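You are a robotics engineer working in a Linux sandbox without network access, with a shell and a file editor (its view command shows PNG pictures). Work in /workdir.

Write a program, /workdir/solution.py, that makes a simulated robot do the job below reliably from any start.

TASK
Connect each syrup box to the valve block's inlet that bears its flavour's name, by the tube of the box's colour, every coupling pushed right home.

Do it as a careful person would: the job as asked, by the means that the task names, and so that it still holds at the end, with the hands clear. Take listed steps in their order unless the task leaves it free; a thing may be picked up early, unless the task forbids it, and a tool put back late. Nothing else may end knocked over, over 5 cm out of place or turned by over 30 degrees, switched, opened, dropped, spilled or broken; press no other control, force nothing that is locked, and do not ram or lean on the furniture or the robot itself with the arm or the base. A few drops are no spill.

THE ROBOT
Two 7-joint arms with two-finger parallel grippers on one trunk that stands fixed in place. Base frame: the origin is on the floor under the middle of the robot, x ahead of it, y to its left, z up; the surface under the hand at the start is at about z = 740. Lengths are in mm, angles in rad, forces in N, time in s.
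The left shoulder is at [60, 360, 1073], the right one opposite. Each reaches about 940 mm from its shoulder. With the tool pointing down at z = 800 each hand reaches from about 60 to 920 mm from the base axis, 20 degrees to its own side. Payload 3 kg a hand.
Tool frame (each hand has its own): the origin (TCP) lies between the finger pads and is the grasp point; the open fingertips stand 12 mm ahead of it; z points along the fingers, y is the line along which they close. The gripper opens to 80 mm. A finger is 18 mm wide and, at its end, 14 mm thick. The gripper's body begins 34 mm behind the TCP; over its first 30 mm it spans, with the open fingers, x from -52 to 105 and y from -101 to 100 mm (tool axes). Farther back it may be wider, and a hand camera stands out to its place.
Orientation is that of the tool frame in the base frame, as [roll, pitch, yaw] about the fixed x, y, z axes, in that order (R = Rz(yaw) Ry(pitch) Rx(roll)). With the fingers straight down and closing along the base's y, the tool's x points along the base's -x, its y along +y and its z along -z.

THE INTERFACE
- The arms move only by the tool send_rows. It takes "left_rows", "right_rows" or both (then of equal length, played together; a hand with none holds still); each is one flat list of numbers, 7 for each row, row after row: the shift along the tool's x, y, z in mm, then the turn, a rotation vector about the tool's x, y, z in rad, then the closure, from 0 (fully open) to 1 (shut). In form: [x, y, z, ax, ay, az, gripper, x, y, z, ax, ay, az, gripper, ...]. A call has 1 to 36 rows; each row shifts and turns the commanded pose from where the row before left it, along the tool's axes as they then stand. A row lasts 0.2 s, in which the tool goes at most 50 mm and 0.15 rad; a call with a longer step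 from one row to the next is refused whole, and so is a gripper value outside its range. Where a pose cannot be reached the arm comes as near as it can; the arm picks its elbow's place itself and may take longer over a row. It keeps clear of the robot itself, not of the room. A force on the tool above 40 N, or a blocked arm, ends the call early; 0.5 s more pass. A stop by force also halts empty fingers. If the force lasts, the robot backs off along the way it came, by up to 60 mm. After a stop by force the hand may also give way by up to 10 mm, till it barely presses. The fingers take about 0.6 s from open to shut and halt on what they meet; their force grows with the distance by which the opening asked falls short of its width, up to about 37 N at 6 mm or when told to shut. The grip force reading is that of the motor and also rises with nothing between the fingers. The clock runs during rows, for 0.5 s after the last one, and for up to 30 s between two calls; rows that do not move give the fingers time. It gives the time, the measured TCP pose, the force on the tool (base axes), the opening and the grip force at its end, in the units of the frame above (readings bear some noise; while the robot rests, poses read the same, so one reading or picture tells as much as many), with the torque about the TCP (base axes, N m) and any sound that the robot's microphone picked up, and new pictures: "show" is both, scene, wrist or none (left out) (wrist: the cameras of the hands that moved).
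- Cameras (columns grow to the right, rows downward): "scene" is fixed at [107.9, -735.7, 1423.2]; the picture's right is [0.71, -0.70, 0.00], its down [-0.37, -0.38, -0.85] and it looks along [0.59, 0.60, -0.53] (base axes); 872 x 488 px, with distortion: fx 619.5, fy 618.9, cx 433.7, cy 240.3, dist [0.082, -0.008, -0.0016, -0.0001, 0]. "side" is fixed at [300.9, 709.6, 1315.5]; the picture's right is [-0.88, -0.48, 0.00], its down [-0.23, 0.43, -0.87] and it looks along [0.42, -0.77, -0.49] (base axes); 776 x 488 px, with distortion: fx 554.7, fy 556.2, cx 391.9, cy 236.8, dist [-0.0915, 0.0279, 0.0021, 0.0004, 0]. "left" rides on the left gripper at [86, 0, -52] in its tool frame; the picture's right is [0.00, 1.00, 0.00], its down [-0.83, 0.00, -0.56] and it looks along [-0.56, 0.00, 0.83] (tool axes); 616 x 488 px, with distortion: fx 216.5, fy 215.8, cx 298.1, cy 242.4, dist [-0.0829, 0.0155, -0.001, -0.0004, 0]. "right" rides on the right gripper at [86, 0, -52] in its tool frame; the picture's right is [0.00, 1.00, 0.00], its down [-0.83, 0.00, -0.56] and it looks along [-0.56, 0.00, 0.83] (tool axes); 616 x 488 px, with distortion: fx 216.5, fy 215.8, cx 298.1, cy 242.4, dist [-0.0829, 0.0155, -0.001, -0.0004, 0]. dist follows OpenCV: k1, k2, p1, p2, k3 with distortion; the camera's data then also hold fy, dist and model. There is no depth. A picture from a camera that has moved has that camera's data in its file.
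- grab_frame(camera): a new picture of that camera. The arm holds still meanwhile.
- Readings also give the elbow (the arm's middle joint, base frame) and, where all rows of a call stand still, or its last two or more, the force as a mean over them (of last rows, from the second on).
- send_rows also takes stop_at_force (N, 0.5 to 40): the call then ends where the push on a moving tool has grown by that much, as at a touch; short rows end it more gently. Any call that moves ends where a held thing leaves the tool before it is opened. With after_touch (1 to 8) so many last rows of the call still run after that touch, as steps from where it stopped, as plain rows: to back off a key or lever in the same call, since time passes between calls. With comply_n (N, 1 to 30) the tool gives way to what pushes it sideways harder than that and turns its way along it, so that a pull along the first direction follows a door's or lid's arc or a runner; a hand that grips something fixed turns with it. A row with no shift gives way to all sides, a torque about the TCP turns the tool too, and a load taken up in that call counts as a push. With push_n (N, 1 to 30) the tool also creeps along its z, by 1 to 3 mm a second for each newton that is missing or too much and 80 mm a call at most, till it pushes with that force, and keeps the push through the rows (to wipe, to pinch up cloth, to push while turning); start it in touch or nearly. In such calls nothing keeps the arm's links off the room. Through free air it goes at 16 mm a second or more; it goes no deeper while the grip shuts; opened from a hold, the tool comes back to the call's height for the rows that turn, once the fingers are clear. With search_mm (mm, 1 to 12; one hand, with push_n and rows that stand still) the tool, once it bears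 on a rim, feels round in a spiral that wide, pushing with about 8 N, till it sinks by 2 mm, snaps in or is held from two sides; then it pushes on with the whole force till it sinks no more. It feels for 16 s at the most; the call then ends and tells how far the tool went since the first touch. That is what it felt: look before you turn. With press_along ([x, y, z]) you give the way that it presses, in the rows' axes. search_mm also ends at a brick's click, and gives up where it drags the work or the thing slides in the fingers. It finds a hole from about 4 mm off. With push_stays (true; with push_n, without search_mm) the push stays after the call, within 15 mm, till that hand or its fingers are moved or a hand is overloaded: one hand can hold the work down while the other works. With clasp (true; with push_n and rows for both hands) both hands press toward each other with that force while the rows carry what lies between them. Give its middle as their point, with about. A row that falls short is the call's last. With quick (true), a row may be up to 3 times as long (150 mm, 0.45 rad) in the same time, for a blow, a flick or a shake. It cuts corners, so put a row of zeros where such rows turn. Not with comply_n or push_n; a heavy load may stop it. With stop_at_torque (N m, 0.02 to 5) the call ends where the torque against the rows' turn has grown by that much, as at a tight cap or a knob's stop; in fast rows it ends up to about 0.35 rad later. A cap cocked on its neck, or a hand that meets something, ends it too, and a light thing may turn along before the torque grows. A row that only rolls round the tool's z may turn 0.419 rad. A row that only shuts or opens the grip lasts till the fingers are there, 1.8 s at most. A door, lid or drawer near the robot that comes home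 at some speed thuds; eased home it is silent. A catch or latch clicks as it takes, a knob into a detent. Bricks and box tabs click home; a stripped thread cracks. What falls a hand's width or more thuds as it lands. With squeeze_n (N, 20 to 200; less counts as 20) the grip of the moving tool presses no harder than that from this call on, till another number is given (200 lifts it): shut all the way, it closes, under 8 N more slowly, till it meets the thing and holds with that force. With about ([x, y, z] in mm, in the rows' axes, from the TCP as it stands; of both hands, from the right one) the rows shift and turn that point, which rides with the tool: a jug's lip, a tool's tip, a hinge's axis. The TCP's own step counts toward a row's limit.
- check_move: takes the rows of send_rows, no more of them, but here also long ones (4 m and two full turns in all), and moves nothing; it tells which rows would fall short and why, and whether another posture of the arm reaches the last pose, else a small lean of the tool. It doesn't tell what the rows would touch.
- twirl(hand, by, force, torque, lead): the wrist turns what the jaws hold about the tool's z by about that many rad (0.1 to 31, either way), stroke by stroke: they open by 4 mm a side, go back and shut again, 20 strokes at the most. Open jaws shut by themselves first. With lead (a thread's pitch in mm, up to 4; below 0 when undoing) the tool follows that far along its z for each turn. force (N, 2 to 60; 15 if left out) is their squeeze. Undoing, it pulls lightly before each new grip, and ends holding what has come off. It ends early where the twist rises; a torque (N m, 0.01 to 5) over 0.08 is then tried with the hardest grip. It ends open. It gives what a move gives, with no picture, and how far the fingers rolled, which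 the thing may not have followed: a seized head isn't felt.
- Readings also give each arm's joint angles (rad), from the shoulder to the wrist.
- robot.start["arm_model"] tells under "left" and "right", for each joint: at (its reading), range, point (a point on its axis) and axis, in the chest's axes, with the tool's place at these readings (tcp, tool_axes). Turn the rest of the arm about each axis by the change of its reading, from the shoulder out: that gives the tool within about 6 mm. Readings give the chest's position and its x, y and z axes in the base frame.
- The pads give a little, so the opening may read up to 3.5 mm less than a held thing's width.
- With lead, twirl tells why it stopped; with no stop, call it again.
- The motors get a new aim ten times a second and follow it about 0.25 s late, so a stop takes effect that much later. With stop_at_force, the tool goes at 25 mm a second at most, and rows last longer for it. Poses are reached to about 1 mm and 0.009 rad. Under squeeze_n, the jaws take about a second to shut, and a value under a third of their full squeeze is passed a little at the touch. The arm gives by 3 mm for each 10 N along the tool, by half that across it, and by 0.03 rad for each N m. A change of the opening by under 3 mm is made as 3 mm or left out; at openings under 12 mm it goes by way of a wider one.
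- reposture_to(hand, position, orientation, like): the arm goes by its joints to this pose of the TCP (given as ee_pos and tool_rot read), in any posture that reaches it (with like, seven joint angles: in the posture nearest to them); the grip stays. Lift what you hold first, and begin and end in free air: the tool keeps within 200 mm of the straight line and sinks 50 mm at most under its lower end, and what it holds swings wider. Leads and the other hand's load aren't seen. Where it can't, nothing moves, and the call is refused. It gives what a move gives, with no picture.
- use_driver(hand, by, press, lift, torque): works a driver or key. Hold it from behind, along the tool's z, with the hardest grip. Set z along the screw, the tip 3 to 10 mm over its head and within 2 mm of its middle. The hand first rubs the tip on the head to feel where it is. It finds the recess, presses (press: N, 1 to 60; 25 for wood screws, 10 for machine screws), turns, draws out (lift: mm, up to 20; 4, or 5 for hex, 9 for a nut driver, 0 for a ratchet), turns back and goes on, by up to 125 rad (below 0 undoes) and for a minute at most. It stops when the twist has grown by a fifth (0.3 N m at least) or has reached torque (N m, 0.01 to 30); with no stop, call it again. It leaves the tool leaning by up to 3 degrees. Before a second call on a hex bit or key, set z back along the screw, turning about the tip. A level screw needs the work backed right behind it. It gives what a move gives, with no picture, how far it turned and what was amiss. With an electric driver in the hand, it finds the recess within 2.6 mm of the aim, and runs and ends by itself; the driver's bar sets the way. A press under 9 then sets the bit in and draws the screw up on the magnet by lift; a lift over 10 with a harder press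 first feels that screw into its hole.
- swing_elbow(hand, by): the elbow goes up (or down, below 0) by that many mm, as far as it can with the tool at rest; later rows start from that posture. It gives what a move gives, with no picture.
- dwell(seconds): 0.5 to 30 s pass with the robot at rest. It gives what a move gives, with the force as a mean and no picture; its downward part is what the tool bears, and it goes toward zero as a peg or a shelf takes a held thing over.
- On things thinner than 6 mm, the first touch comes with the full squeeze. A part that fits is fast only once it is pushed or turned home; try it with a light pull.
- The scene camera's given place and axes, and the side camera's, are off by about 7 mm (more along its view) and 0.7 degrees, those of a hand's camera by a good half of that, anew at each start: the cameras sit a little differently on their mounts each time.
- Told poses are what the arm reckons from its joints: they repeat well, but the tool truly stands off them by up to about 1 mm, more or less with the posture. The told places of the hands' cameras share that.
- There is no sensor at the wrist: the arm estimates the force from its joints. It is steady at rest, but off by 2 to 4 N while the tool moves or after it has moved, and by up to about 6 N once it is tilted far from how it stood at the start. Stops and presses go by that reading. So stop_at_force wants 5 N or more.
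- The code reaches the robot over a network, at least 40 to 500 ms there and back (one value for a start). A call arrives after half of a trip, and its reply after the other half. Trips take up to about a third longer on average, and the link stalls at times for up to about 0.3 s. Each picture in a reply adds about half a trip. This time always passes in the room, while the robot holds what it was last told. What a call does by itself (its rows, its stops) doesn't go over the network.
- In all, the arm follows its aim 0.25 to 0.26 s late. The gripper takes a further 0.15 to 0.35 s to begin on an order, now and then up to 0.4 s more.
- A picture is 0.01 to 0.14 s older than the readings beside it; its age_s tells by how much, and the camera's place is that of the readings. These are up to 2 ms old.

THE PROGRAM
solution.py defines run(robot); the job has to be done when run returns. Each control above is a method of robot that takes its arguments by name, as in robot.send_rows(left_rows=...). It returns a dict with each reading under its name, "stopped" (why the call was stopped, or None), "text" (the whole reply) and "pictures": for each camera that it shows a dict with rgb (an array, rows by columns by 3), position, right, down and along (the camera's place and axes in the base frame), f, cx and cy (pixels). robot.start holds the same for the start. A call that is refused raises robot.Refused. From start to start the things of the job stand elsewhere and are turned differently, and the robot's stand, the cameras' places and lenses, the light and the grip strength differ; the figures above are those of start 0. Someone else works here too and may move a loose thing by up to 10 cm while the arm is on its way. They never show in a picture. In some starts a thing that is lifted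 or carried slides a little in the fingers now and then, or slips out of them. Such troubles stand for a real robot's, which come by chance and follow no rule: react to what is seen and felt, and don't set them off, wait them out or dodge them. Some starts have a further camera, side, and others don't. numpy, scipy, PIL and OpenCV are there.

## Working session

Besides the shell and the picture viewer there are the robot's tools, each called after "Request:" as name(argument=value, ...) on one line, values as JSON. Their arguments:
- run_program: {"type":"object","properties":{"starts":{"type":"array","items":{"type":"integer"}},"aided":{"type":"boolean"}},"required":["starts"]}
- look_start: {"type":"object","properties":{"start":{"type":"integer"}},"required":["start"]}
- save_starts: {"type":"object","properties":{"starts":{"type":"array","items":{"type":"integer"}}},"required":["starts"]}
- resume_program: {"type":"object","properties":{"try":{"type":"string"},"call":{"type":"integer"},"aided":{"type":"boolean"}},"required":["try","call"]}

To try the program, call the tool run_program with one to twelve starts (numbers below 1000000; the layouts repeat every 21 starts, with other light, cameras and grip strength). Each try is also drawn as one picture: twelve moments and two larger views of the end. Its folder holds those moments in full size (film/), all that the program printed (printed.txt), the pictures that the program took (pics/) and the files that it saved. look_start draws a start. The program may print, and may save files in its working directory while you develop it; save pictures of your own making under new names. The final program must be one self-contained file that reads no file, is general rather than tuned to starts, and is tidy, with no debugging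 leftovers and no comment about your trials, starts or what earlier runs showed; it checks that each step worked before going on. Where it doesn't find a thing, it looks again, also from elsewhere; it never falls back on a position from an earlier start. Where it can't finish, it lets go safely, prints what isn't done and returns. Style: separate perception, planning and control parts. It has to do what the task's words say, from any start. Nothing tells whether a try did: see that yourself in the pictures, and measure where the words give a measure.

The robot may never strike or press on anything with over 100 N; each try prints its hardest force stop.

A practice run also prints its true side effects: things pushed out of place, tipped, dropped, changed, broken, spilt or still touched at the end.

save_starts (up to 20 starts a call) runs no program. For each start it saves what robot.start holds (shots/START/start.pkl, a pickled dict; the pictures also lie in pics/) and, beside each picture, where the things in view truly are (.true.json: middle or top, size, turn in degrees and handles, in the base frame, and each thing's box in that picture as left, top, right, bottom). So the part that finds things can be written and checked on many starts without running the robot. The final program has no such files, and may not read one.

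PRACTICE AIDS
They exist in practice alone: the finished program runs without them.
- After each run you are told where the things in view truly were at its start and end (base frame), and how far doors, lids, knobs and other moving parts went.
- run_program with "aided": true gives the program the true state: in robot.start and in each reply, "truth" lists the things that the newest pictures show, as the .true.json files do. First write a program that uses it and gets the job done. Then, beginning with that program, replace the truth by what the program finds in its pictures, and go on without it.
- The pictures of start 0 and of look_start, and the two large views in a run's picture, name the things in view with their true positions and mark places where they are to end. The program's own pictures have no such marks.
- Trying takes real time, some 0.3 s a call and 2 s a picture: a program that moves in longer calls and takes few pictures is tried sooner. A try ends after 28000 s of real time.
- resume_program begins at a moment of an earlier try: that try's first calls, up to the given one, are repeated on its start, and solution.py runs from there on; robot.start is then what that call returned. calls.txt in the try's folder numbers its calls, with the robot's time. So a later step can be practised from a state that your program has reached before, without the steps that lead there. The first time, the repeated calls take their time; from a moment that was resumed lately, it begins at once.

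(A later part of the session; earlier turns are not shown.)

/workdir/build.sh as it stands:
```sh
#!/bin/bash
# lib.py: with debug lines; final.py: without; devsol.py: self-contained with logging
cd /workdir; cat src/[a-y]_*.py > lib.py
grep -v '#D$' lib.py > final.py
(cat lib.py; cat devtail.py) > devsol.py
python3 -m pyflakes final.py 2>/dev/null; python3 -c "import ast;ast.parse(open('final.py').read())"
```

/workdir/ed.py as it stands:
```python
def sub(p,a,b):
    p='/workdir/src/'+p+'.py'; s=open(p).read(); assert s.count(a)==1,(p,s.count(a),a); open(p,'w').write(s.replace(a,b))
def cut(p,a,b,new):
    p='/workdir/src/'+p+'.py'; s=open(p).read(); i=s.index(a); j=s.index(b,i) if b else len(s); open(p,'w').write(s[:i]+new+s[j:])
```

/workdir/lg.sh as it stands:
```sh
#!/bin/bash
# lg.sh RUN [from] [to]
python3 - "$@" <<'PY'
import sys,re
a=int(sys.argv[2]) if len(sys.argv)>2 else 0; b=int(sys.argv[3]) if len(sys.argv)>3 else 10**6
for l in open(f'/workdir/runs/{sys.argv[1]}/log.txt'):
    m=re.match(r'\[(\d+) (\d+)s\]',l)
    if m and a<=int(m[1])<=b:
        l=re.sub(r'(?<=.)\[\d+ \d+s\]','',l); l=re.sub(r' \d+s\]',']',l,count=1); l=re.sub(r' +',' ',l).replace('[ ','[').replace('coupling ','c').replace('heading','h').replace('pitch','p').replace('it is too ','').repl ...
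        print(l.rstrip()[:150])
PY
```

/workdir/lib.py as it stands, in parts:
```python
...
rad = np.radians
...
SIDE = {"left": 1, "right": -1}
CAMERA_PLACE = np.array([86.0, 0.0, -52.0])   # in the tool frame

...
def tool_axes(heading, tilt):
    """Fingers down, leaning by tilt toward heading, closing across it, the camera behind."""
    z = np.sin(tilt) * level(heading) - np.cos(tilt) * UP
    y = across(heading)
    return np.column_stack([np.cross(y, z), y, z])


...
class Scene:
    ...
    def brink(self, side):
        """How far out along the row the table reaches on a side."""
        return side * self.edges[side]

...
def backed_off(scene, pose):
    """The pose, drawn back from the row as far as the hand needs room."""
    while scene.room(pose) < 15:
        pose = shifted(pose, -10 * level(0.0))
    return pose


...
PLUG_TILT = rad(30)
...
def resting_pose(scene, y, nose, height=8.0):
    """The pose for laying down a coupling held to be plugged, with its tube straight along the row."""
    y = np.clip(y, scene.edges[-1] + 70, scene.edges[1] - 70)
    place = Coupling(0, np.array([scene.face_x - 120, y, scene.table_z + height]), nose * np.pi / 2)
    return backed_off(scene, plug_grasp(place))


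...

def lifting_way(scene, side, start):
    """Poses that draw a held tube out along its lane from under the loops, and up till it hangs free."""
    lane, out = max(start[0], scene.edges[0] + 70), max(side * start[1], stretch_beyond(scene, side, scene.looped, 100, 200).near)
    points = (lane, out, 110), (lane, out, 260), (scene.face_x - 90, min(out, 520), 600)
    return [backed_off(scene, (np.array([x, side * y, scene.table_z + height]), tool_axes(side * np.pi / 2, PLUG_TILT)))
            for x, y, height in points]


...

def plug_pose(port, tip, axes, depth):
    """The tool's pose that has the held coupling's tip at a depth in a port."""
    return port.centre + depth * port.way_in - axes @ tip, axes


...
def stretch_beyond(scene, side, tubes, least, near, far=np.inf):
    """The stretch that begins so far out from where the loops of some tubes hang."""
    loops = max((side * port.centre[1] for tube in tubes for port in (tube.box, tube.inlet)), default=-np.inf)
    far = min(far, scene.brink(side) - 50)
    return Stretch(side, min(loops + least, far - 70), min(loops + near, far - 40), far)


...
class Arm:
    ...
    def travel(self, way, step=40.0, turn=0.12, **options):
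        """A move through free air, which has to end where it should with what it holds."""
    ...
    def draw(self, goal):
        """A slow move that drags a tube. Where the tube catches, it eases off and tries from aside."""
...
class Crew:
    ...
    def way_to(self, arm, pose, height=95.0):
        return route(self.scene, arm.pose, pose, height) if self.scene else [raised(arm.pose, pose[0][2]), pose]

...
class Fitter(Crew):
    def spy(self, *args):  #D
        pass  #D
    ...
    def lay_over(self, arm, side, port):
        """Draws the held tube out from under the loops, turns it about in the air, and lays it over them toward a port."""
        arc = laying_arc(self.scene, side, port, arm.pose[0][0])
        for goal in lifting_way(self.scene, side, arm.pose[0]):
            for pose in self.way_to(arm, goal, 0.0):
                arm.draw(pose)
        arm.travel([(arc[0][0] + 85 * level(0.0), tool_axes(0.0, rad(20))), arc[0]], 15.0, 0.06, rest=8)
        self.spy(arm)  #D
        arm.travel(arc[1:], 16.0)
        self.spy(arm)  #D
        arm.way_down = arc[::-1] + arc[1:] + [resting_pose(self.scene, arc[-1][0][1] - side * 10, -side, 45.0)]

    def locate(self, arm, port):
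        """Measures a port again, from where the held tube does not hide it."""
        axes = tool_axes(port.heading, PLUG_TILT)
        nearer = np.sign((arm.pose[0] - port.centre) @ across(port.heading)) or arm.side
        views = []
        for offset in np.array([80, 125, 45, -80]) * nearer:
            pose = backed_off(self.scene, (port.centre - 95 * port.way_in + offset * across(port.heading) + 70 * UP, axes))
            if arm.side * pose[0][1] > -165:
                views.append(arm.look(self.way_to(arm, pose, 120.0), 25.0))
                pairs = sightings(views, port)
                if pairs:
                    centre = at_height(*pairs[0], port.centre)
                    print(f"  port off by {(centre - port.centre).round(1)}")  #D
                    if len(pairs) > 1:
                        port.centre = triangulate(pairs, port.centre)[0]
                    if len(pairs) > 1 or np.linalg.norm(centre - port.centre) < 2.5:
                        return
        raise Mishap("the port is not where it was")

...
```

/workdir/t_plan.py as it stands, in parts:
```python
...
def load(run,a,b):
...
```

```bash
cd /workdir; cat > /tmp/e2.py <<'EOF'
import sys; sys.path.insert(0,'/workdir')
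from ed import *
sub('a_head','CAMERA_PLACE =','SHOULDER = np.array([60.0, 360.0])            # ahead, and out to its side\nCAMERA_PLACE =')
cut('g_grasps','def lifting_way','def plug_pose','''def easy_reach(out):
    """How far ahead a wrist that is so far out is best held high up: neither over the shoulder nor at arm's length."""
    return SHOULDER[0] + np.sqrt(max(607.0 ** 2 - (out - SHOULDER[1]) ** 2, 0.0))


def laying_ways(scene, side, start, port):
    """The three ways by which a tube, held at its outer end, is laid over the loops with that end toward a port.

    The first draws it out along its lane and up till it hangs free, the second turns it about, and the third
    sets its other end down and lays it taut. The wrist and the hanging end are about equally far behind the fingers.
    """
    def pose(x, out, height, heading):
        return backed_off(scene, (np.array([x, side * out, scene.table_z + height]), tool_axes(side * heading, PLUG_TILT)))

    behind, foot = 105.0, min(side * port.centre[1] + 515, scene.brink(side) - 60)
    turn = [pose(easy_reach(foot) + behind * np.cos(heading), foot + behind * np.sin(heading), 600, heading)
            for heading in rad(np.arange(90, -91, -30))]
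    out = max(side * start[1], stretch_beyond(scene, side, scene.looped, 100, 200).near)
    lift = [pose(max(start[0], scene.edges[0] + 70), out, height, np.pi / 2) for height in (110, 260)]
    lane = np.clip(start[0], scene.face_x - 150, scene.face_x - 130)
    arc = [pose(max(lane, easy_reach(foot - short + behind)), foot - short, height, -np.pi / 2)
           for short, height in ((125, 545), (260, 475), (380, 355), (465, 225), (510, 135))]
    return lift + turn[:1], turn[1:], arc


''')
cut('j_hands','        arc = laying_arc','    def locate','''        lift, turn, arc = laying_ways(self.scene, side, arm.pose[0], port)
        for goal in lift:
            for pose in self.way_to(arm, goal, 0.0):
                arm.draw(pose)
        arm.travel(turn, 15.0, 0.06, rest=8)
        self.spy(arm)  #D
        arm.travel(arc, 16.0)
        self.spy(arm)  #D
        arm.way_down = arc[::-1] + arc[1:] + [resting_pose(self.scene, arc[-1][0][1] - side * 10, -side, 45.0)]

''')
EOF
python3 /tmp/e2.py; ./build.sh; python3 t_turn4.py; python3 - <<'EOF'
import pickle
print({n:[round(v) for v in pickle.load(open(f'/workdir/shots/{n}/start.pkl','rb'))['chest position']] for n in range(20)})
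EOF
```

```text
-100 0 [[0.15, 0.39, 1.07, 0.22, 0.87, 0.18], [0.14, 0.04, 1.09, 0.13, 0.6, 0.16]]
-100 1 [[0.15, 0.29, 1.1, 0.22, 0.84, 0.17], [0.15, 0.04, 1.11, 0.17, 0.55, 0.16]]
-100 3 [[0.15, 0.55, 1.03, 0.28, 0.84, 0.19], [0.14, 0.28, 1.04, 0.04, 0.55, 0.18]]
-100 4 [[0.15, 0.64, 1.01, 0.27, 1.11, 0.19], [0.14, 0.28, 1.03, 0.0, 0.93, 0.18]]
-50 0 [[0.15, 0.53, 1.05, 0.24, 0.87, 0.18], [0.14, 0.09, 1.06, 0.11, 0.6, 0.17]]
-50 1 [[0.15, 0.39, 1.08, 0.24, 0.84, 0.18], [0.14, 0.09, 1.09, 0.17, 0.55, 0.16]]
-50 3 [[0.15, 0.48, 1.05, 0.26, 0.84, 0.19], [0.14, 0.18, 1.07, 0.11, 0.55, 0.17]]
-50 4 [[0.15, 0.61, 1.04, 0.25, 1.14, 0.18], [0.14, 0.18, 1.05, 0.07, 0.95, 0.17]]
0 0 [[0.15, 0.59, 1.02, 0.27, 0.9, 0.19], [0.14, 0.18, 1.04, 0.04, 0.62, 0.18]]
0 1 [[0.15, 0.46, 1.06, 0.26, 0.87, 0.19], [0.14, 0.18, 1.07, 0.11, 0.58, 0.17]]
0 3 [[0.15, 0.4, 1.08, 0.24, 0.87, 0.18], [0.14, 0.09, 1.09, 0.17, 0.58, 0.17]]
0 4 [[0.15, 0.48, 1.06, 0.24, 1.16, 0.18], [0.14, 0.09, 1.08, 0.14, 0.96, 0.16]]
50 0 [[0.15, 0.64, 1.0, 0.28, 0.75, 0.2], [0.14, 0.18, 1.01, 0.0, 0.66, 0.18]]
50 1 [[0.15, 0.54, 1.03, 0.28, 0.91, 0.19], [0.14, 0.18, 1.05, 0.07, 0.62, 0.18]]
50 3 [[0.15, 0.31, 1.1, 0.21, 0.91, 0.18], [0.14, 0.04, 1.11, 0.13, 0.62, 0.16]]
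50 4 [[0.15, 0.33, 1.09, 0.21, 1.2, 0.17], [0.14, 0.04, 1.1, 0.11, 1.0, 0.16]]
{0: [0, 0, 1073], 1: [0, 0, 1073], 2: [0, 0, 1073], 3: [0, 0, 1073], 4: [0, 0, 1073], 5: [0, 0, 1073], 6: [0, 0, 1073], 7: [0, 0, 1073], 8: [0, 0, 1073], 9: [0, 0, 1073], 10: [0, 0, 1073], 11: [0, 0, 1073], 12: [0, 0, 1073], 13: [0, 0, 1073], 14: [0, 0, 1073], 15: [0, 0, 1073], 16: [0, 0, 1073], 17: [0, 0, 1073], 18: [0, 0, 1073], 19: [0, 0, 1073]}
```

```bash
cd /workdir; cp devsol.py solution.py; cp -r src src_v4
```

```text
(no output)
```

Request:
run_program(starts=[52,12,5,17,36,67,9,61,41,24,35,18], aided=true)

```text
start 52: the program ran to its end; ended at 2157 s after 752 calls; force stops 0; side effects: none; picture: runs/033_start52/film.png
truly, at the start (base frame, mm): red tube middle [723.0, 58.0, 744.0]; red coupling middle [723.0, 332.0, 748.0], turned 97.0 degrees; red coupling middle [722.0, -216.0, 748.0], turned 9.0 degrees; yellow tube middle [603.0, -19.0, 744.0]; yellow coupling middle [571.0, 253.0, 748.0], turned 8.0 degrees; yellow coupling middle [633.0, -292.0, 748.0], turned -178.0 degrees; green tube middle [759.0, -92.0, 744.0]; green coupling middle [768.0, 182.0, 748.0], turned 85.0 degrees; green coupling middle [748.0, -366.0, 748.0], turned 7.0 degrees; blue tube middle [673.0, -14.0, 746.0]; blue coupling middle [637.0, 257.0, 748.0], turned -169.0 degrees; blue coupling middle [711.0, -285.0, 748.0], turned 8.0 degrees; purple tube middle [674.0, 39.0, 747.0]; purple coupling middle [677.0, 313.0, 748.0], turned -3.0 degrees; purple coupling middle [663.0, -233.0, 748.0], turned 173.0 degrees; lagoon syrup box middle [880.0, -230.0, 840.0], turned -90.0 degrees
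truly, at the end (base frame, mm): red tube middle [662.0, 191.0, 771.0]; red coupling middle [784.0, 34.0, 792.0], turned 78.0 degrees; red coupling middle [784.0, 350.0, 792.0], turned 93.0 degrees; yellow tube middle [657.0, 94.0, 771.0]; yellow coupling middle [784.0, -50.0, 792.0], turned 75.0 degrees; yellow coupling middle [784.0, 240.0, 792.0], turned 111.0 degrees; green tube middle [655.0, 3.0, 766.0]; green coupling middle [784.0, 130.0, 792.0], turned -90.0 degrees; green coupling middle [784.0, -134.0, 792.0], turned -90.0 degrees; blue tube middle [650.0, -124.0, 766.0]; blue coupling middle [784.0, -230.0, 792.0], turned 80.0 degrees; blue coupling middle [784.0, -8.0, 792.0], turned 117.0 degrees; purple tube middle [660.0, -214.0, 767.0]; purple coupling middle [802.0, -343.0, 792.0], turned 82.0 degrees; purple coupling middle [783.0, -92.0, 792.0], turned 101.0 degrees
[606] Looking again, since the coupling is not where it was expected.

start 12: the program ran to its end; ended at 2188 s after 775 calls; force stops 0; side effects: none; picture: runs/033_start12/film.png
truly, at the start (base frame, mm): red tube middle [718.0, 88.0, 746.0]; red coupling middle [722.0, 359.0, 748.0], turned 137.0 degrees; red coupling middle [765.0, -180.0, 749.0], turned -75.0 degrees; yellow tube middle [627.0, -99.0, 748.0]; yellow coupling middle [586.0, 171.0, 748.0], turned -167.0 degrees; yellow coupling middle [654.0, -372.0, 748.0], turned 1.0 degrees; green tube middle [753.0, -103.0, 745.0]; green coupling middle [777.0, 169.0, 749.0], turned -101.0 degrees; green coupling middle [750.0, -377.0, 748.0], turned 32.0 degrees; blue tube middle [744.0, -10.0, 746.0]; blue coupling middle [755.0, 263.0, 748.0], turned -178.0 degrees; blue coupling middle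 [715.0, -283.0, 748.0], turned -7.0 degrees; purple tube middle [677.0, 11.0, 748.0]; purple coupling middle [698.0, 284.0, 748.0], turned 180.0 degrees; purple coupling middle [630.0, -258.0, 749.0], turned -16.0 degrees; lagoon syrup box middle [880.0, -230.0, 840.0], turned -90.0 degrees
truly, at the end (base frame, mm): red tube middle [657.0, 188.0, 766.0]; red coupling middle [784.0, 34.0, 792.0], turned 52.0 degrees; red coupling middle [774.0, 353.0, 791.0], turned 111.0 degrees; yellow tube middle [659.0, 95.0, 764.0]; yellow coupling middle [784.0, -50.0, 792.0], turned 44.0 degrees; yellow coupling middle [784.0, 240.0, 792.0], turned 91.0 degrees; green tube middle [684.0, -320.0, 745.0]; green coupling middle [673.0, -47.0, 749.0], turned -50.0 degrees; green coupling middle [715.0, -592.0, 749.0], turned -111.0 degrees; blue tube middle [650.0, -121.0, 766.0]; blue coupling middle [784.0, -230.0, 792.0], turned 87.0 degrees; blue coupling middle [784.0, -8.0, 792.0], turned 84.0 degrees; purple tube middle [658.0, -222.0, 765.0]; purple coupling middle [794.0, -349.0, 792.0], turned -103.0 degrees; purple coupling middle [783.0, -92.0, 792.0], turned 138.0 degrees
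[199] Looking again, since the coupling is not where it was expected.
[224] Looking again, since the coupling is not where it was expected.
[249] Looking again, since the coupling is not where it was expected.
[274] Looking again, since the coupling is not where it was expected.
[300] Looking again, since the coupling is not where it was expected.
[346] Looking again, since the coupling is not where it was expected.
[361] Looking again, since the coupling is not where it was expected.
[376] Looking again, since the coupling is not where it was expected.
[391] Looking again, since the coupling is not where it was expected.
[407] Looking again, since the coupling is not where it was expected.
[422] Looking again, since the coupling is not where it was expected.
[775] Not done: the tube of box 3 from the left is not in its box.
[775] Not done: the tube of box 3 from the left is not in its inlet.

start 5: the program ran to its end; ended at 2847 s after 1063 calls; force stops 2, the hardest at 40 N; side effects: none; picture: runs/033_start5/film.png
truly, at the start (base frame, mm): red tube middle [729.0, 22.0, 745.0]; red coupling middle [704.0, 294.0, 748.0], turned -79.0 degrees; red coupling middle [731.0, -252.0, 748.0], turned 17.0 degrees; yellow tube middle [611.0, -93.0, 744.0]; yellow coupling middle [620.0, 181.0, 748.0], turned 11.0 degrees; yellow coupling middle [599.0, -367.0, 748.0], turned 176.0 degrees; green tube middle [749.0, -73.0, 744.0]; green coupling middle [754.0, 201.0, 748.0], turned 88.0 degrees; green coupling middle [741.0, -347.0, 748.0], turned 8.0 degrees; blue tube middle [701.0, -70.0, 745.0]; blue coupling middle [699.0, 203.0, 748.0], turned -84.0 degrees; blue coupling middle [671.0, -342.0, 748.0], turned 5.0 degrees; purple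 tube middle [677.0, 114.0, 745.0]; purple coupling middle [744.0, 378.0, 748.0], turned 11.0 degrees; purple coupling middle [557.0, -130.0, 748.0], turned -125.0 degrees; tonic syrup box middle [880.0, 240.0, 840.0], turned -90.0 degrees
truly, at the end (base frame, mm): red tube middle [667.0, 196.0, 768.0]; red coupling middle [783.0, 34.0, 792.0], turned 27.0 degrees; red coupling middle [793.0, 356.0, 792.0], turned 95.0 degrees; yellow tube middle [658.0, 97.0, 765.0]; yellow coupling middle [783.0, -50.0, 792.0], turned 38.0 degrees; yellow coupling middle [784.0, 240.0, 792.0], turned 99.0 degrees; green tube middle [655.0, -2.0, 765.0]; green coupling middle [784.0, 130.0, 792.0], turned -65.0 degrees; green coupling middle [783.0, -134.0, 792.0], turned -94.0 degrees; blue tube middle [650.0, -120.0, 766.0]; blue coupling middle [784.0, -230.0, 792.0], turned 75.0 degrees; blue coupling middle [784.0, -8.0, 792.0], turned -153.0 degrees; purple tube middle [652.0, -223.0, 768.0]; purple coupling middle [780.0, -349.0, 792.0], turned -147.0 degrees; purple coupling middle [783.0, -92.0, 792.0], turned -64.0 degrees
[901] Looking again, since the tube slipped out of the fingers.
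[926] Looking again, since the tube slipped out of the fingers.

start 17: the program ran to its end; ended at 2803 s after 891 calls; force stops 1, the hardest at 40 N; side effects: none; picture: runs/033_start17/film.png
truly, at the start (base frame, mm): red tube middle [736.0, 42.0, 744.0]; red coupling middle [741.0, 316.0, 748.0], turned 93.0 degrees; red coupling middle [731.0, -232.0, 748.0], turned 7.0 degrees; yellow tube middle [623.0, -167.0, 744.0]; yellow coupling middle [646.0, 107.0, 748.0], turned 3.0 degrees; yellow coupling middle [597.0, -439.0, 748.0], turned 152.0 degrees; green tube middle [756.0, -146.0, 744.0]; green coupling middle [765.0, 127.0, 748.0], turned 94.0 degrees; green coupling middle [744.0, -420.0, 748.0], turned 7.0 degrees; blue tube middle [678.0, -89.0, 744.0]; blue coupling middle [689.0, 185.0, 748.0], turned 33.0 degrees; blue coupling middle [664.0, -362.0, 748.0], turned 103.0 degrees; purple tube middle [665.0, 5.0, 746.0]; purple coupling middle [659.0, 279.0, 748.0], turned 18.0 degrees; purple coupling middle [686.0, -268.0, 748.0], turned -85.0 degrees; lagoon syrup box middle [880.0, -280.0, 840.0], turned -90.0 degrees
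truly, at the end (base frame, mm): red tube middle [660.0, 142.0, 769.0]; red coupling middle [784.0, -16.0, 792.0], turned 3.0 degrees; red coupling middle [781.0, 300.0, 791.0], turned 113.0 degrees; yellow tube middle [658.0, 45.0, 768.0]; yellow coupling middle [784.0, -100.0, 792.0], turned 42.0 degrees; yellow coupling middle [784.0, 190.0, 792.0], turned 99.0 degrees; green tube middle [654.0, -52.0, 766.0]; green coupling middle [784.0, 80.0, 792.0], turned -90.0 degrees; green coupling middle [784.0, -184.0, 792.0], turned -91.0 degrees; blue tube middle [648.0, -170.0, 768.0]; blue coupling middle [783.0, -280.0, 792.0], turned 99.0 degrees; blue coupling middle [783.0, -58.0, 792.0], turned 117.0 degrees; purple tube middle [678.0, -41.0, 744.0]; purple coupling middle [667.0, 233.0, 749.0], turned 5.0 degrees; purple coupling middle [698.0, -314.0, 749.0], turned -177.0 degrees
[500] Looking again, since the coupling could not be freed.
[536] Looking again, since the coupling could not be freed.
[572] Looking again, since the coupling could not be freed.
[609] Looking again, since the coupling could not be freed.
[647] Looking again, since the coupling could not be freed.
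[685] Looking again, since the coupling could not be freed.
[722] Looking again, since the coupling could not be freed.
[760] Looking again, since the coupling could not be freed.
[798] Looking again, since the coupling could not be freed.
[891] Not done: the tube of box 5 from the left is not in its box.
[891] Not done: the tube of box 5 from the left is not in its inlet.

start 36: the program ran to its end; ended at 1617 s after 599 calls; force stops 0; side effects: none; picture: runs/033_start36/film.png
truly, at the start (base frame, mm): red tube middle [721.0, 137.0, 744.0]; red coupling middle [723.0, 411.0, 748.0], turned 97.0 degrees; red coupling middle [719.0, -137.0, 748.0], turned 9.0 degrees; yellow tube middle [622.0, -44.0, 744.0]; yellow coupling middle [643.0, 229.0, 748.0], turned -3.0 degrees; yellow coupling middle [598.0, -317.0, 748.0], turned 171.0 degrees; green tube middle [752.0, -44.0, 744.0]; green coupling middle [760.0, 229.0, 748.0], turned 83.0 degrees; green coupling middle [742.0, -318.0, 748.0], turned 7.0 degrees; blue tube middle [697.0, -30.0, 746.0]; blue coupling middle [668.0, 242.0, 748.0], turned -79.0 degrees; blue coupling middle [702.0, -304.0, 748.0], turned 53.0 degrees; purple tube middle [687.0, 56.0, 744.0]; purple coupling middle [707.0, 330.0, 748.0], turned 18.0 degrees; purple coupling middle [671.0, -217.0, 748.0], turned 107.0 degrees; lagoon syrup box middle [880.0, -180.0, 840.0], turned -90.0 degrees
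truly, at the end (base frame, mm): red tube middle [658.0, 236.0, 769.0]; red coupling middle [784.0, 84.0, 792.0], turned -75.0 degrees; red coupling middle [779.0, 399.0, 791.0], turned 115.0 degrees; yellow tube middle [657.0, 144.0, 770.0]; yellow coupling middle [783.0, 0.0, 792.0], turned 53.0 degrees; yellow coupling middle [784.0, 290.0, 792.0], turned 87.0 degrees; green tube middle [654.0, 48.0, 766.0]; green coupling middle [784.0, 180.0, 792.0], turned -89.0 degrees; green coupling middle [784.0, -84.0, 792.0], turned -91.0 degrees; blue tube middle [650.0, -70.0, 766.0]; blue coupling middle [784.0, -180.0, 792.0], turned 80.0 degrees; blue coupling middle [784.0, 42.0, 792.0], turned 115.0 degrees; purple tube middle [665.0, -167.0, 767.0]; purple coupling middle [809.0, -297.0, 791.0], turned 80.0 degrees; purple coupling middle [784.0, -42.0, 792.0], turned 141.0 degrees

start 67: the program ran to its end; ended at 1817 s after 657 calls; force stops 0; side effects: none; picture: runs/033_start67/film.png
truly, at the start (base frame, mm): red tube middle [732.0, 126.0, 744.0]; red coupling middle [734.0, 400.0, 748.0], turned 98.0 degrees; red coupling middle [751.0, -147.0, 748.0], turned 58.0 degrees; yellow tube middle [605.0, 45.0, 744.0]; yellow coupling middle [591.0, 316.0, 748.0], turned -1.0 degrees; yellow coupling middle [662.0, -222.0, 748.0], turned 155.0 degrees; green tube middle [767.0, -11.0, 744.0]; green coupling middle [771.0, 263.0, 748.0], turned 76.0 degrees; green coupling middle [762.0, -285.0, 748.0], turned 16.0 degrees; blue tube middle [706.0, -38.0, 744.0]; blue coupling middle [692.0, 236.0, 748.0], turned 58.0 degrees; blue coupling middle [723.0, -311.0, 748.0], turned 67.0 degrees; purple tube middle [626.0, 79.0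, 746.0]; purple coupling middle [680.0, 348.0, 748.0], turned 18.0 degrees; purple coupling middle [575.0, -190.0, 748.0], turned -139.0 degrees; berry syrup box middle [873.0, -251.0, 840.0], turned -91.0 degrees
truly, at the end (base frame, mm): red tube middle [659.0, 266.0, 766.0]; red coupling middle [784.0, 134.0, 792.0], turned 55.0 degrees; red coupling middle [779.0, 442.0, 792.0], turned 122.0 degrees; yellow tube middle [657.0, 195.0, 765.0]; yellow coupling middle [783.0, 50.0, 792.0], turned 4.0 degrees; yellow coupling middle [783.0, 340.0, 792.0], turned 117.0 degrees; green tube middle [655.0, 98.0, 765.0]; green coupling middle [784.0, 230.0, 792.0], turned 66.0 degrees; green coupling middle [784.0, -34.0, 792.0], turned -103.0 degrees; blue tube middle [648.0, -21.0, 768.0]; blue coupling middle [783.0, -130.0, 792.0], turned -131.0 degrees; blue coupling middle [783.0, 92.0, 792.0], turned -159.0 degrees; purple tube middle [650.0, -120.0, 766.0]; purple coupling middle [777.0, -249.0, 792.0], turned 87.0 degrees; purple coupling middle [783.0, 8.0, 792.0], turned 179.0 degrees; cola syrup box middle [862.0, 493.0, 840.0], turned -59.0 degrees

start 9: the program ran to its end; ended at 1901 s after 708 calls; force stops 0; side effects: none; picture: runs/033_start9/film.png
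truly, at the start (base frame, mm): red tube middle [720.0, 30.0, 744.0]; red coupling middle [717.0, 304.0, 748.0], turned 95.0 degrees; red coupling middle [724.0, -244.0, 748.0], turned 9.0 degrees; yellow tube middle [653.0, -144.0, 744.0]; yellow coupling middle [607.0, 124.0, 748.0], turned 4.0 degrees; yellow coupling middle [657.0, -417.0, 748.0], turned 170.0 degrees; green tube middle [751.0, -108.0, 744.0]; green coupling middle [760.0, 166.0, 748.0], turned 94.0 degrees; green coupling middle [739.0, -382.0, 748.0], turned 7.0 degrees; blue tube middle [703.0, -76.0, 744.0]; blue coupling middle [700.0, 198.0, 748.0], turned 25.0 degrees; blue coupling middle [705.0, -350.0, 748.0], turned 13.0 degrees; purple tube middle [615.0, 48.0, 744.0]; purple coupling middle [660.0, 318.0, 748.0], turned 5.0 degrees; purple coupling middle [602.0, -224.0, 748.0], turned 151.0 degrees; tonic syrup box middle [880.0, 240.0, 840.0], turned -90.0 degrees
truly, at the end (base frame, mm): red tube middle [652.0, 188.0, 768.0]; red coupling middle [784.0, 34.0, 792.0], turned 15.0 degrees; red coupling middle [762.0, 355.0, 791.0], turned -176.0 degrees; yellow tube middle [658.0, 94.0, 767.0]; yellow coupling middle [784.0, -50.0, 792.0], turned 55.0 degrees; yellow coupling middle [784.0, 240.0, 792.0], turned 110.0 degrees; green tube middle [654.0, -1.0, 765.0]; green coupling middle [784.0, 130.0, 792.0], turned -89.0 degrees; green coupling middle [784.0, -134.0, 792.0], turned -91.0 degrees; blue tube middle [649.0, -119.0, 769.0]; blue coupling middle [783.0, -230.0, 792.0], turned 100.0 degrees; blue coupling middle [784.0, -8.0, 792.0], turned 92.0 degrees; purple tube middle [657.0, -216.0, 766.0]; purple coupling middle [792.0, -344.0, 792.0], turned 82.0 degrees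; purple coupling middle [784.0, -92.0, 792.0], turned 103.0 degrees; cola syrup box middle [858.0, 362.0, 840.0], turned -86.0 degrees

start 61: the program ran to its end; ended at 2164 s after 797 calls; force stops 0; side effects: none; picture: runs/033_start61/film.png
truly, at the start (base frame, mm): red tube middle [720.0, -3.0, 744.0]; red coupling middle [716.0, 271.0, 748.0], turned 93.0 degrees; red coupling middle [723.0, -277.0, 748.0], turned 9.0 degrees; yellow tube middle [637.0, 9.0, 744.0]; yellow coupling middle [635.0, 283.0, 748.0], turned 2.0 degrees; yellow coupling middle [636.0, -265.0, 748.0], turned 176.0 degrees; green tube middle [752.0, -85.0, 744.0]; green coupling middle [752.0, 189.0, 748.0], turned 86.0 degrees; green coupling middle [749.0, -359.0, 748.0], turned 9.0 degrees; blue tube middle [689.0, -125.0, 744.0]; blue coupling middle [691.0, 149.0, 748.0], turned 38.0 degrees; blue coupling middle [684.0, -400.0, 748.0], turned 33.0 degrees; purple tube middle [673.0, 40.0, 744.0]; purple coupling middle [679.0, 314.0, 748.0], turned 15.0 degrees; purple coupling middle [654.0, -234.0, 748.0], turned 66.0 degrees; lime syrup box middle [880.0, 80.0, 840.0], turned -90.0 degrees
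truly, at the end (base frame, mm): red tube middle [645.0, 131.0, 765.0]; red coupling middle [784.0, -16.0, 792.0], turned 18.0 degrees; red coupling middle [750.0, 299.0, 792.0], turned 113.0 degrees; yellow tube middle [658.0, 46.0, 766.0]; yellow coupling middle [784.0, -100.0, 792.0], turned -9.0 degrees; yellow coupling middle [784.0, 190.0, 792.0], turned -92.0 degrees; green tube middle [655.0, -52.0, 764.0]; green coupling middle [784.0, 80.0, 792.0], turned 77.0 degrees; green coupling middle [783.0, -184.0, 792.0], turned -106.0 degrees; blue tube middle [649.0, -170.0, 768.0]; blue coupling middle [783.0, -280.0, 792.0], turned -115.0 degrees; blue coupling middle [784.0, -58.0, 792.0], turned 110.0 degrees; purple tube middle [652.0, -266.0, 766.0]; purple coupling middle [783.0, -390.0, 792.0], turned 80.0 degrees; purple coupling middle [784.0, -142.0, 792.0], turned 105.0 degrees
[241] Looking again, since the coupling is not where it was expected.
[618] Looking again, since the coupling did not snap into the port.
[672] Looking again, since the coupling did not snap into the port.
[723] Looking again, since the coupling did not snap into the port.

start 41: the program ran to its end; ended at 1723 s after 633 calls; force stops 1, the hardest at 40 N; side effects: none; picture: runs/033_start41/film.png
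truly, at the start (base frame, mm): red tube middle [696.0, -5.0, 744.0]; red coupling middle [744.0, 264.0, 748.0], turned 54.0 degrees; red coupling middle [686.0, -278.0, 748.0], turned 30.0 degrees; yellow tube middle [617.0, -110.0, 744.0]; yellow coupling middle [634.0, 164.0, 748.0], turned -2.0 degrees; yellow coupling middle [599.0, -383.0, 748.0], turned 172.0 degrees; green tube middle [756.0, -246.0, 744.0]; green coupling middle [770.0, 28.0, 748.0], turned 148.0 degrees; green coupling middle [739.0, -520.0, 748.0], turned 25.0 degrees; blue tube middle [748.0, -124.0, 744.0]; blue coupling middle [772.0, 149.0, 748.0], turned 37.0 degrees; blue coupling middle [730.0, -398.0, 748.0], turned 21.0 degrees; purple tube middle [635.0, -196.0, 744.0]; purple coupling middle [667.0, 77.0, 748.0], turned -4.0 degrees; purple coupling middle [606.0, -468.0, 748.0], turned 162.0 degrees; lagoon syrup box middle [880.0, -330.0, 840.0], turned -90.0 degrees
truly, at the end (base frame, mm): red tube middle [663.0, 71.0, 769.0]; red coupling middle [783.0, -66.0, 792.0], turned 80.0 degrees; red coupling middle [788.0, 249.0, 792.0], turned 120.0 degrees; yellow tube middle [657.0, -6.0, 768.0]; yellow coupling middle [784.0, -150.0, 792.0], turned -81.0 degrees; yellow coupling middle [784.0, 140.0, 792.0], turned 105.0 degrees; green tube middle [653.0, -103.0, 766.0]; green coupling middle [783.0, 30.0, 792.0], turned -89.0 degrees; green coupling middle [784.0, -234.0, 792.0], turned -91.0 degrees; blue tube middle [649.0, -221.0, 769.0]; blue coupling middle [783.0, -330.0, 791.0], turned 69.0 degrees; blue coupling middle [784.0, -108.0, 792.0], turned 90.0 degrees; purple tube middle [652.0, -317.0, 766.0]; purple coupling middle [783.0, -440.0, 792.0], turned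 92.0 degrees; purple coupling middle [783.0, -192.0, 792.0], turned -179.0 degrees

start 24: the program ran to its end; ended at 1772 s after 614 calls; force stops 1, the hardest at 40 N; side effects: none; picture: runs/033_start24/film.png
truly, at the start (base frame, mm): red tube middle [746.0, 97.0, 745.0]; red coupling middle [749.0, 370.0, 748.0], turned 166.0 degrees; red coupling middle [783.0, -173.0, 748.0], turned -8.0 degrees; yellow tube middle [605.0, -21.0, 744.0]; yellow coupling middle [623.0, 253.0, 748.0], turned -2.0 degrees; yellow coupling middle [585.0, -294.0, 748.0], turned 171.0 degrees; green tube middle [769.0, -95.0, 744.0]; green coupling middle [772.0, 179.0, 748.0], turned 62.0 degrees; green coupling middle [764.0, -369.0, 748.0], turned 25.0 degrees; blue tube middle [712.0, -93.0, 744.0]; blue coupling middle [726.0, 180.0, 748.0], turned 17.0 degrees; blue coupling middle [720.0, -367.0, 748.0], turned 58.0 degrees; purple tube middle [685.0, 48.0, 744.0]; purple coupling middle [702.0, 322.0, 748.0], turned 4.0 degrees; purple coupling middle [672.0, -225.0, 748.0], turned 125.0 degrees; lagoon syrup box middle [880.0, -230.0, 840.0], turned -90.0 degrees
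truly, at the end (base frame, mm): red tube middle [658.0, 184.0, 767.0]; red coupling middle [783.0, 34.0, 792.0], turned -14.0 degrees; red coupling middle [779.0, 353.0, 792.0], turned 122.0 degrees; yellow tube middle [657.0, 95.0, 766.0]; yellow coupling middle [783.0, -50.0, 792.0], turned -35.0 degrees; yellow coupling middle [783.0, 240.0, 792.0], turned 92.0 degrees; green tube middle [655.0, -3.0, 764.0]; green coupling middle [784.0, 130.0, 792.0], turned 50.0 degrees; green coupling middle [783.0, -134.0, 792.0], turned -103.0 degrees; blue tube middle [648.0, -120.0, 768.0]; blue coupling middle [783.0, -230.0, 792.0], turned 62.0 degrees; blue coupling middle [783.0, -8.0, 792.0], turned 179.0 degrees; purple tube middle [653.0, -217.0, 766.0]; purple coupling middle [784.0, -340.0, 792.0], turned 77.0 degrees; purple coupling middle [784.0, -92.0, 792.0], turned 100.0 degrees

start 35: the program ran to its end; ended at 1966 s after 657 calls; force stops 2, the hardest at 40 N; side effects: none; picture: runs/033_start35/film.png
truly, at the start (base frame, mm): red tube middle [735.0, 33.0, 744.0]; red coupling middle [752.0, 306.0, 748.0], turned 85.0 degrees; red coupling middle [718.0, -241.0, 748.0], turned 29.0 degrees; yellow tube middle [602.0, -100.0, 744.0]; yellow coupling middle [601.0, 174.0, 748.0], turned 1.0 degrees; yellow coupling middle [600.0, -374.0, 748.0], turned 175.0 degrees; green tube middle [744.0, -149.0, 744.0]; green coupling middle [760.0, 125.0, 748.0], turned 84.0 degrees; green coupling middle [725.0, -422.0, 748.0], turned 6.0 degrees; blue tube middle [714.0, -46.0, 745.0]; blue coupling middle [769.0, 221.0, 748.0], turned -110.0 degrees; blue coupling middle [699.0, -318.0, 748.0], turned 17.0 degrees; purple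 tube middle [686.0, 56.0, 744.0]; purple coupling middle [710.0, 329.0, 748.0], turned -1.0 degrees; purple coupling middle [665.0, -217.0, 748.0], turned 139.0 degrees; lagoon syrup box middle [880.0, -230.0, 840.0], turned -90.0 degrees
truly, at the end (base frame, mm): red tube middle [664.0, 194.0, 767.0]; red coupling middle [784.0, 34.0, 792.0], turned 50.0 degrees; red coupling middle [787.0, 353.0, 791.0], turned 131.0 degrees; yellow tube middle [659.0, 95.0, 765.0]; yellow coupling middle [784.0, -50.0, 792.0], turned 10.0 degrees; yellow coupling middle [784.0, 240.0, 792.0], turned 97.0 degrees; green tube middle [655.0, -2.0, 763.0]; green coupling middle [784.0, 130.0, 792.0], turned 21.0 degrees; green coupling middle [783.0, -134.0, 792.0], turned -110.0 degrees; blue tube middle [649.0, -121.0, 767.0]; blue coupling middle [783.0, -230.0, 792.0], turned -110.0 degrees; blue coupling middle [784.0, -8.0, 792.0], turned -91.0 degrees; purple tube middle [662.0, -221.0, 766.0]; purple coupling middle [802.0, -347.0, 792.0], turned -89.0 degrees; purple coupling middle [783.0, -92.0, 792.0], turned 148.0 degrees

start 18: the program ran to its end; ended at 2040 s after 673 calls; force stops 1, the hardest at 40 N; side effects: none; picture: runs/033_start18/film.png
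truly, at the start (base frame, mm): red tube middle [746.0, -75.0, 744.0]; red coupling middle [750.0, 199.0, 748.0], turned 110.0 degrees; red coupling middle [783.0, -344.0, 748.0], turned -73.0 degrees; yellow tube middle [661.0, -232.0, 744.0]; yellow coupling middle [646.0, 41.0, 748.0], turned 5.0 degrees; yellow coupling middle [674.0, -506.0, 748.0], turned 178.0 degrees; green tube middle [767.0, -230.0, 744.0]; green coupling middle [772.0, 44.0, 748.0], turned 76.0 degrees; green coupling middle [760.0, -504.0, 748.0], turned 3.0 degrees; blue tube middle [706.0, -168.0, 744.0]; blue coupling middle [693.0, 106.0, 748.0], turned 47.0 degrees; blue coupling middle [722.0, -441.0, 748.0], turned 50.0 degrees; purple tube middle [604.0, -163.0, 744.0]; purple coupling middle [595.0, 111.0, 748.0], turned 5.0 degrees; purple coupling middle [616.0, -436.0, 748.0], turned 172.0 degrees; tonic syrup box middle [880.0, 140.0, 840.0], turned -90.0 degrees
truly, at the end (base frame, mm): red tube middle [662.0, 92.0, 768.0]; red coupling middle [783.0, -66.0, 792.0], turned 60.0 degrees; red coupling middle [784.0, 250.0, 792.0], turned 91.0 degrees; yellow tube middle [659.0, -5.0, 764.0]; yellow coupling middle [784.0, -150.0, 792.0], turned -86.0 degrees; yellow coupling middle [783.0, 140.0, 792.0], turned 95.0 degrees; green tube middle [694.0, -391.0, 744.0]; green coupling middle [742.0, -122.0, 749.0], turned -8.0 degrees; green coupling middle [658.0, -663.0, 749.0], turned 150.0 degrees; blue tube middle [649.0, -221.0, 767.0]; blue coupling middle [784.0, -330.0, 792.0], turned 89.0 degrees; blue coupling middle [783.0, -108.0, 792.0], turned -75.0 degrees; purple tube middle [653.0, -316.0, 765.0]; purple coupling middle [783.0, -440.0, 792.0], turned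 92.0 degrees; purple coupling middle [783.0, -192.0, 792.0], turned -172.0 degrees
[253] Looking again, since the left arm fell short.
[269] Looking again, since the left arm fell short.
[285] Looking again, since the left arm fell short.
[300] Looking again, since the left arm fell short.
[315] Looking again, since the left arm fell short.
[331] Looking again, since the left arm fell short.
[673] Not done: the tube of box 3 from the left is not in its box.
[673] Not done: the tube of box 3 from the left is not in its inlet.
```

```bash
cd /workdir; ./lg.sh 033_start12 0 350 | grep -v saved; echo; ./lg.sh 033_start18 0 275 | grep -v saved
```

```text
[24] [796.4 -49.3 792.9] [538.4 586.1 -609.6]
[36] scan 0~[4]:764,-174/721,362 1~[4]:653,-369/587,173 2~[0, 3]:751,-375/778,167 3~[0, 2]:719,-279/758,263 4~:632,-252/700,290
[36] == shift 4 -1 515 None
[41] c4 at [632.3 -253.5 748.9], h -105 p 0: no room fingers
[44] -> [664 -530] by [90 0]
[51] grip [-0.4 0.4 -1.1] [1 0.4 2.1] 28.0
[69] scan 0~:764,-174/721,365 1~:644,-369/574,170 2~[0, 3]:751,-375/778,167 3~[0, 2]:716,-276/760,263 4~:662,-528/674,14
[69] == shift 1 1 491 None
[72] c1 at [573.7 167.8 748.9], h 104 p 0: None
[75] -> [616 506] by [-90 0]
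[81] grip [0 0.2 -1.2] [1.1 -0.2 4 ] 28.0
[100] scan 0~:764,-174/722,365 1~:619,-33/616,509 2~[0, 3]:751,-375/779,176 3~[0, 2]:716,-276/760,263 4~:662,-528/674,14
[100] == shift 0 1 491 None
[104] c0 at [721.9 357 748.9], h 80 p 0: near the row
[107] -> [658 506] by [-90 10]
[113] grip [0 -0.6 -0.8] [0.3 1.7 4.7] 28.0
[136] scan 0~:769,-24/659,509 1~:619,-33/613,509 2~[0, 3]:751,-375/779,176 3~[0, 2]:716,-276/760,263 4~:662,-528/674,14
[136] == shift 3 -1 515 None
[141] holding 0
[142] -> [658 507] by [-90 0]
[149] grip [0.3 -0.5 -1.3] [0.2 1.5 1.8] 28.0
[152] c3 at [714.1 -278 748.9], h -99 p 0: near the row
[155] -> [706 -530] by [90 0]
[162] grip [0.6 -0.2 -0.9] [2.1 1.8 5.4] 28.0
[185] scan 0~:754,-30/659,509 1~:619,-33/613,509 2~[0, 3]:760,-513/754,23 3~[2]:706,-528/725,14 4~:662,-528/674,14
[185] == shift 2 1 491 None
[188] holding 3
[189] -> [704 -528] by [90 0]
[196] grip [-0.6 -0.1 -0.8] [0.5 -1.4 5 ] 28.0
[199] Looking again, since the cis not where it was expected.
[213] scan 0~:754,-30/659,509 1~:619,-36/613,509 2~[0, 3]:760,-513/754,23 3~[2]:706,-528/722,14 4~:662,-528/674,14
[213] == shift 2 1 491 None
[216] holding 3
[217] -> [704 -529] by [90 0]
[221] grip [0.6 0.3 -0.8] [1.2 -1.2 3.6] 28.0
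[224] Looking again, since the cis not where it was expected.
[238] scan 0~:754,-30/659,509 1~:619,-36/613,509 2~[0, 3]:760,-513/754,23 3~[2]:707,-525/724,14 4~:662,-528/674,14
[238] == shift 2 1 491 None
[241] holding 3
[242] -> [706 -527] by [90 0]
[246] grip [0.4 0.1 -1 ] [0.7 -1 5.1] 28.3
[249] Looking again, since the cis not where it was expected.
[263] scan 0~:754,-30/659,509 1~:619,-33/613,509 2~[0, 3]:760,-513/754,23 3~[2]:709,-525/724,17 4~:662,-528/674,26
[263] == shift 2 1 491 None
[266] holding 3
[267] -> [706 -526] by [90 0]
[271] grip [-0.2 0.3 -1 ] [1.6 0.1 4.4] 28.0
[274] Looking again, since the cis not where it was expected.
[288] scan 0~:754,-30/659,509 1~:619,-36/613,509 2~[0, 3]:760,-513/754,23 3~[2]:707,-525/722,17 4~:662,-528/674,14
[288] == shift 2 1 491 None
[291] holding 3
[292] -> [705 -525] by [90 0]
[297] grip [-0.4 0.2 -0.9] [1.3 -0.6 3.3] 28.0
[300] Looking again, since the cis not where it was expected.
[314] scan 0~:754,-30/659,509 1~:619,-33/613,509 2~[0, 3]:760,-513/754,23 3~[2]:709,-522/722,17 4~:662,-528/674,26
[314] == shift 1 -1 22 653.4470417656479
[317] c1 at [619.9 -33.9 748.9], h -87 p 0: None
[318] -> [700 -34] by [90 0]
[325] grip [0.9 -0.7 -1.1] [0.3 -1.5 2.4] 28.0
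[343] scan 0~:754,-30/659,509 1~:698,-33/610,500 2~[0, 3]:760,-513/754,23 3~[2]:709,-522/722,17 4~:662,-528/677,26
[343] == tube 2
[346] Looking again, since the cis not where it was expected.

[24] [795.8 -150 792.2] [541.8 484.3 -710.4]
[36] scan 0~:783,-341/750,198 1~:673,-500/648,42 2~[0]:762,-497/774,45 3~:721,-443/694,108 4~:615,-431/597,111
[36] == shift 4 -1 615 None
[41] c4 at [616.2 -432.4 748.2], h -87 p 0: None
[44] -> [620 -630] by [90 0]
[51] grip [0.4 -0 -0.9] [-1 0.6 2.1] 28.2
[71] scan 0~:784,-341/748,198 1~:673,-503/648,42 2~[0]:762,-497/772,42 3~:721,-443/694,108 4~:619,-629/603,-89
[71] == shift 1 1 389 None
[74] c1 at [646.8 37.6 748.2], h 92 p 0: None
[77] -> [644 404] by [-90 0]
[81] grip [0.3 0.1 -1.2] [-0.2 -1.1 2.2] 28.2
[102] scan 0~:784,-341/750,195 1~:655,-143/643,405 2~[0]:762,-497/772,42 3~:720,-443/694,108 4~:619,-629/603,-89
[102] == shift 3 -1 615 None
[106] c3 at [722.1 -437 748.2], h -82 p 0: near the row
[109] -> [704 -630] by [90 0]
[116] STOP stopped in row 1 (right hand): the force on the tool passed its limit at 40 N (the readings are from after the
[116] grip [0.8 -0.4 -0.7] [-1 -3.2 4.6] 28.8
[121] c3 at [721.8 -437.5 748.2], h -83 p 0: near the row
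[124] -> [704 -630] by [90 0]
[128] grip [0.8 0 -1 ] [-2.5 0.5 4.1] 28.2
[147] scan 0~:784,-341/750,195 1~:655,-140/643,405 2~[0]:762,-497/772,45 3~:703,-629/699,-89 4~:618,-629/603,-86
[147] == shift 0 1 389 None
[150] c0 at [750.9 194.8 748.2], h 86 p 0: near the row
[153] -> [686 419] by [-90 20]
[160] grip [0.4 -0.2 -0.4] [-0.8 -1.2 4.2] 28.2
[179] scan 0~:783,-116/687,420 1~:655,-140/643,405 2~[0]:762,-497/774,45 3~:703,-629/697,-89 4~:618,-629/603,-86
[179] == shift 2 -1 615 None
[183] holding 0
[184] -> [685 418] by [-90 0]
[189] grip [-0 0.3 -1.1] [0.1 -0.3 2.6] 28.2
[192] c2 at [759.8 -497.6 748.2], h -90 p 0: near the row
[193] -> [662 -630] by [90 20]
[197] grip [-0.2 -0.2 -1.1] [-2 -0.4 5.2] 28.2
[220] scan 0~:727,-125/687,420 1~:655,-143/643,405 2~:663,-629/744,-95 3~[2]:705,-629/699,-89 4~:619,-629/603,-89
[220] == shift 4 1 -101 656.8004346730174
[223] c4 at [601.7 -90.5 748.2], h 92 p 0: None
[224] -> [674 -90] by [-90 0]
[231] grip [0.1 0.4 -1 ] [-1.6 1.1 4.1] 28.2
[250] scan 0~:729,-128/687,420 1~:655,-140/643,405 2~:663,-629/744,-95 3~[2]:705,-629/697,-89 4~:618,-626/673,-89
[250] == tube 2
[253] Looking again, since the left arm fell short.
[265] scan 0~:727,-125/685,420 1~:655,-140/643,405 2~:663,-629/744,-95 3~[2]:705,-629/697,-89 4~:618,-626/672,-89
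[265] == tube 2
[269] Looking again, since the left arm fell short.
```

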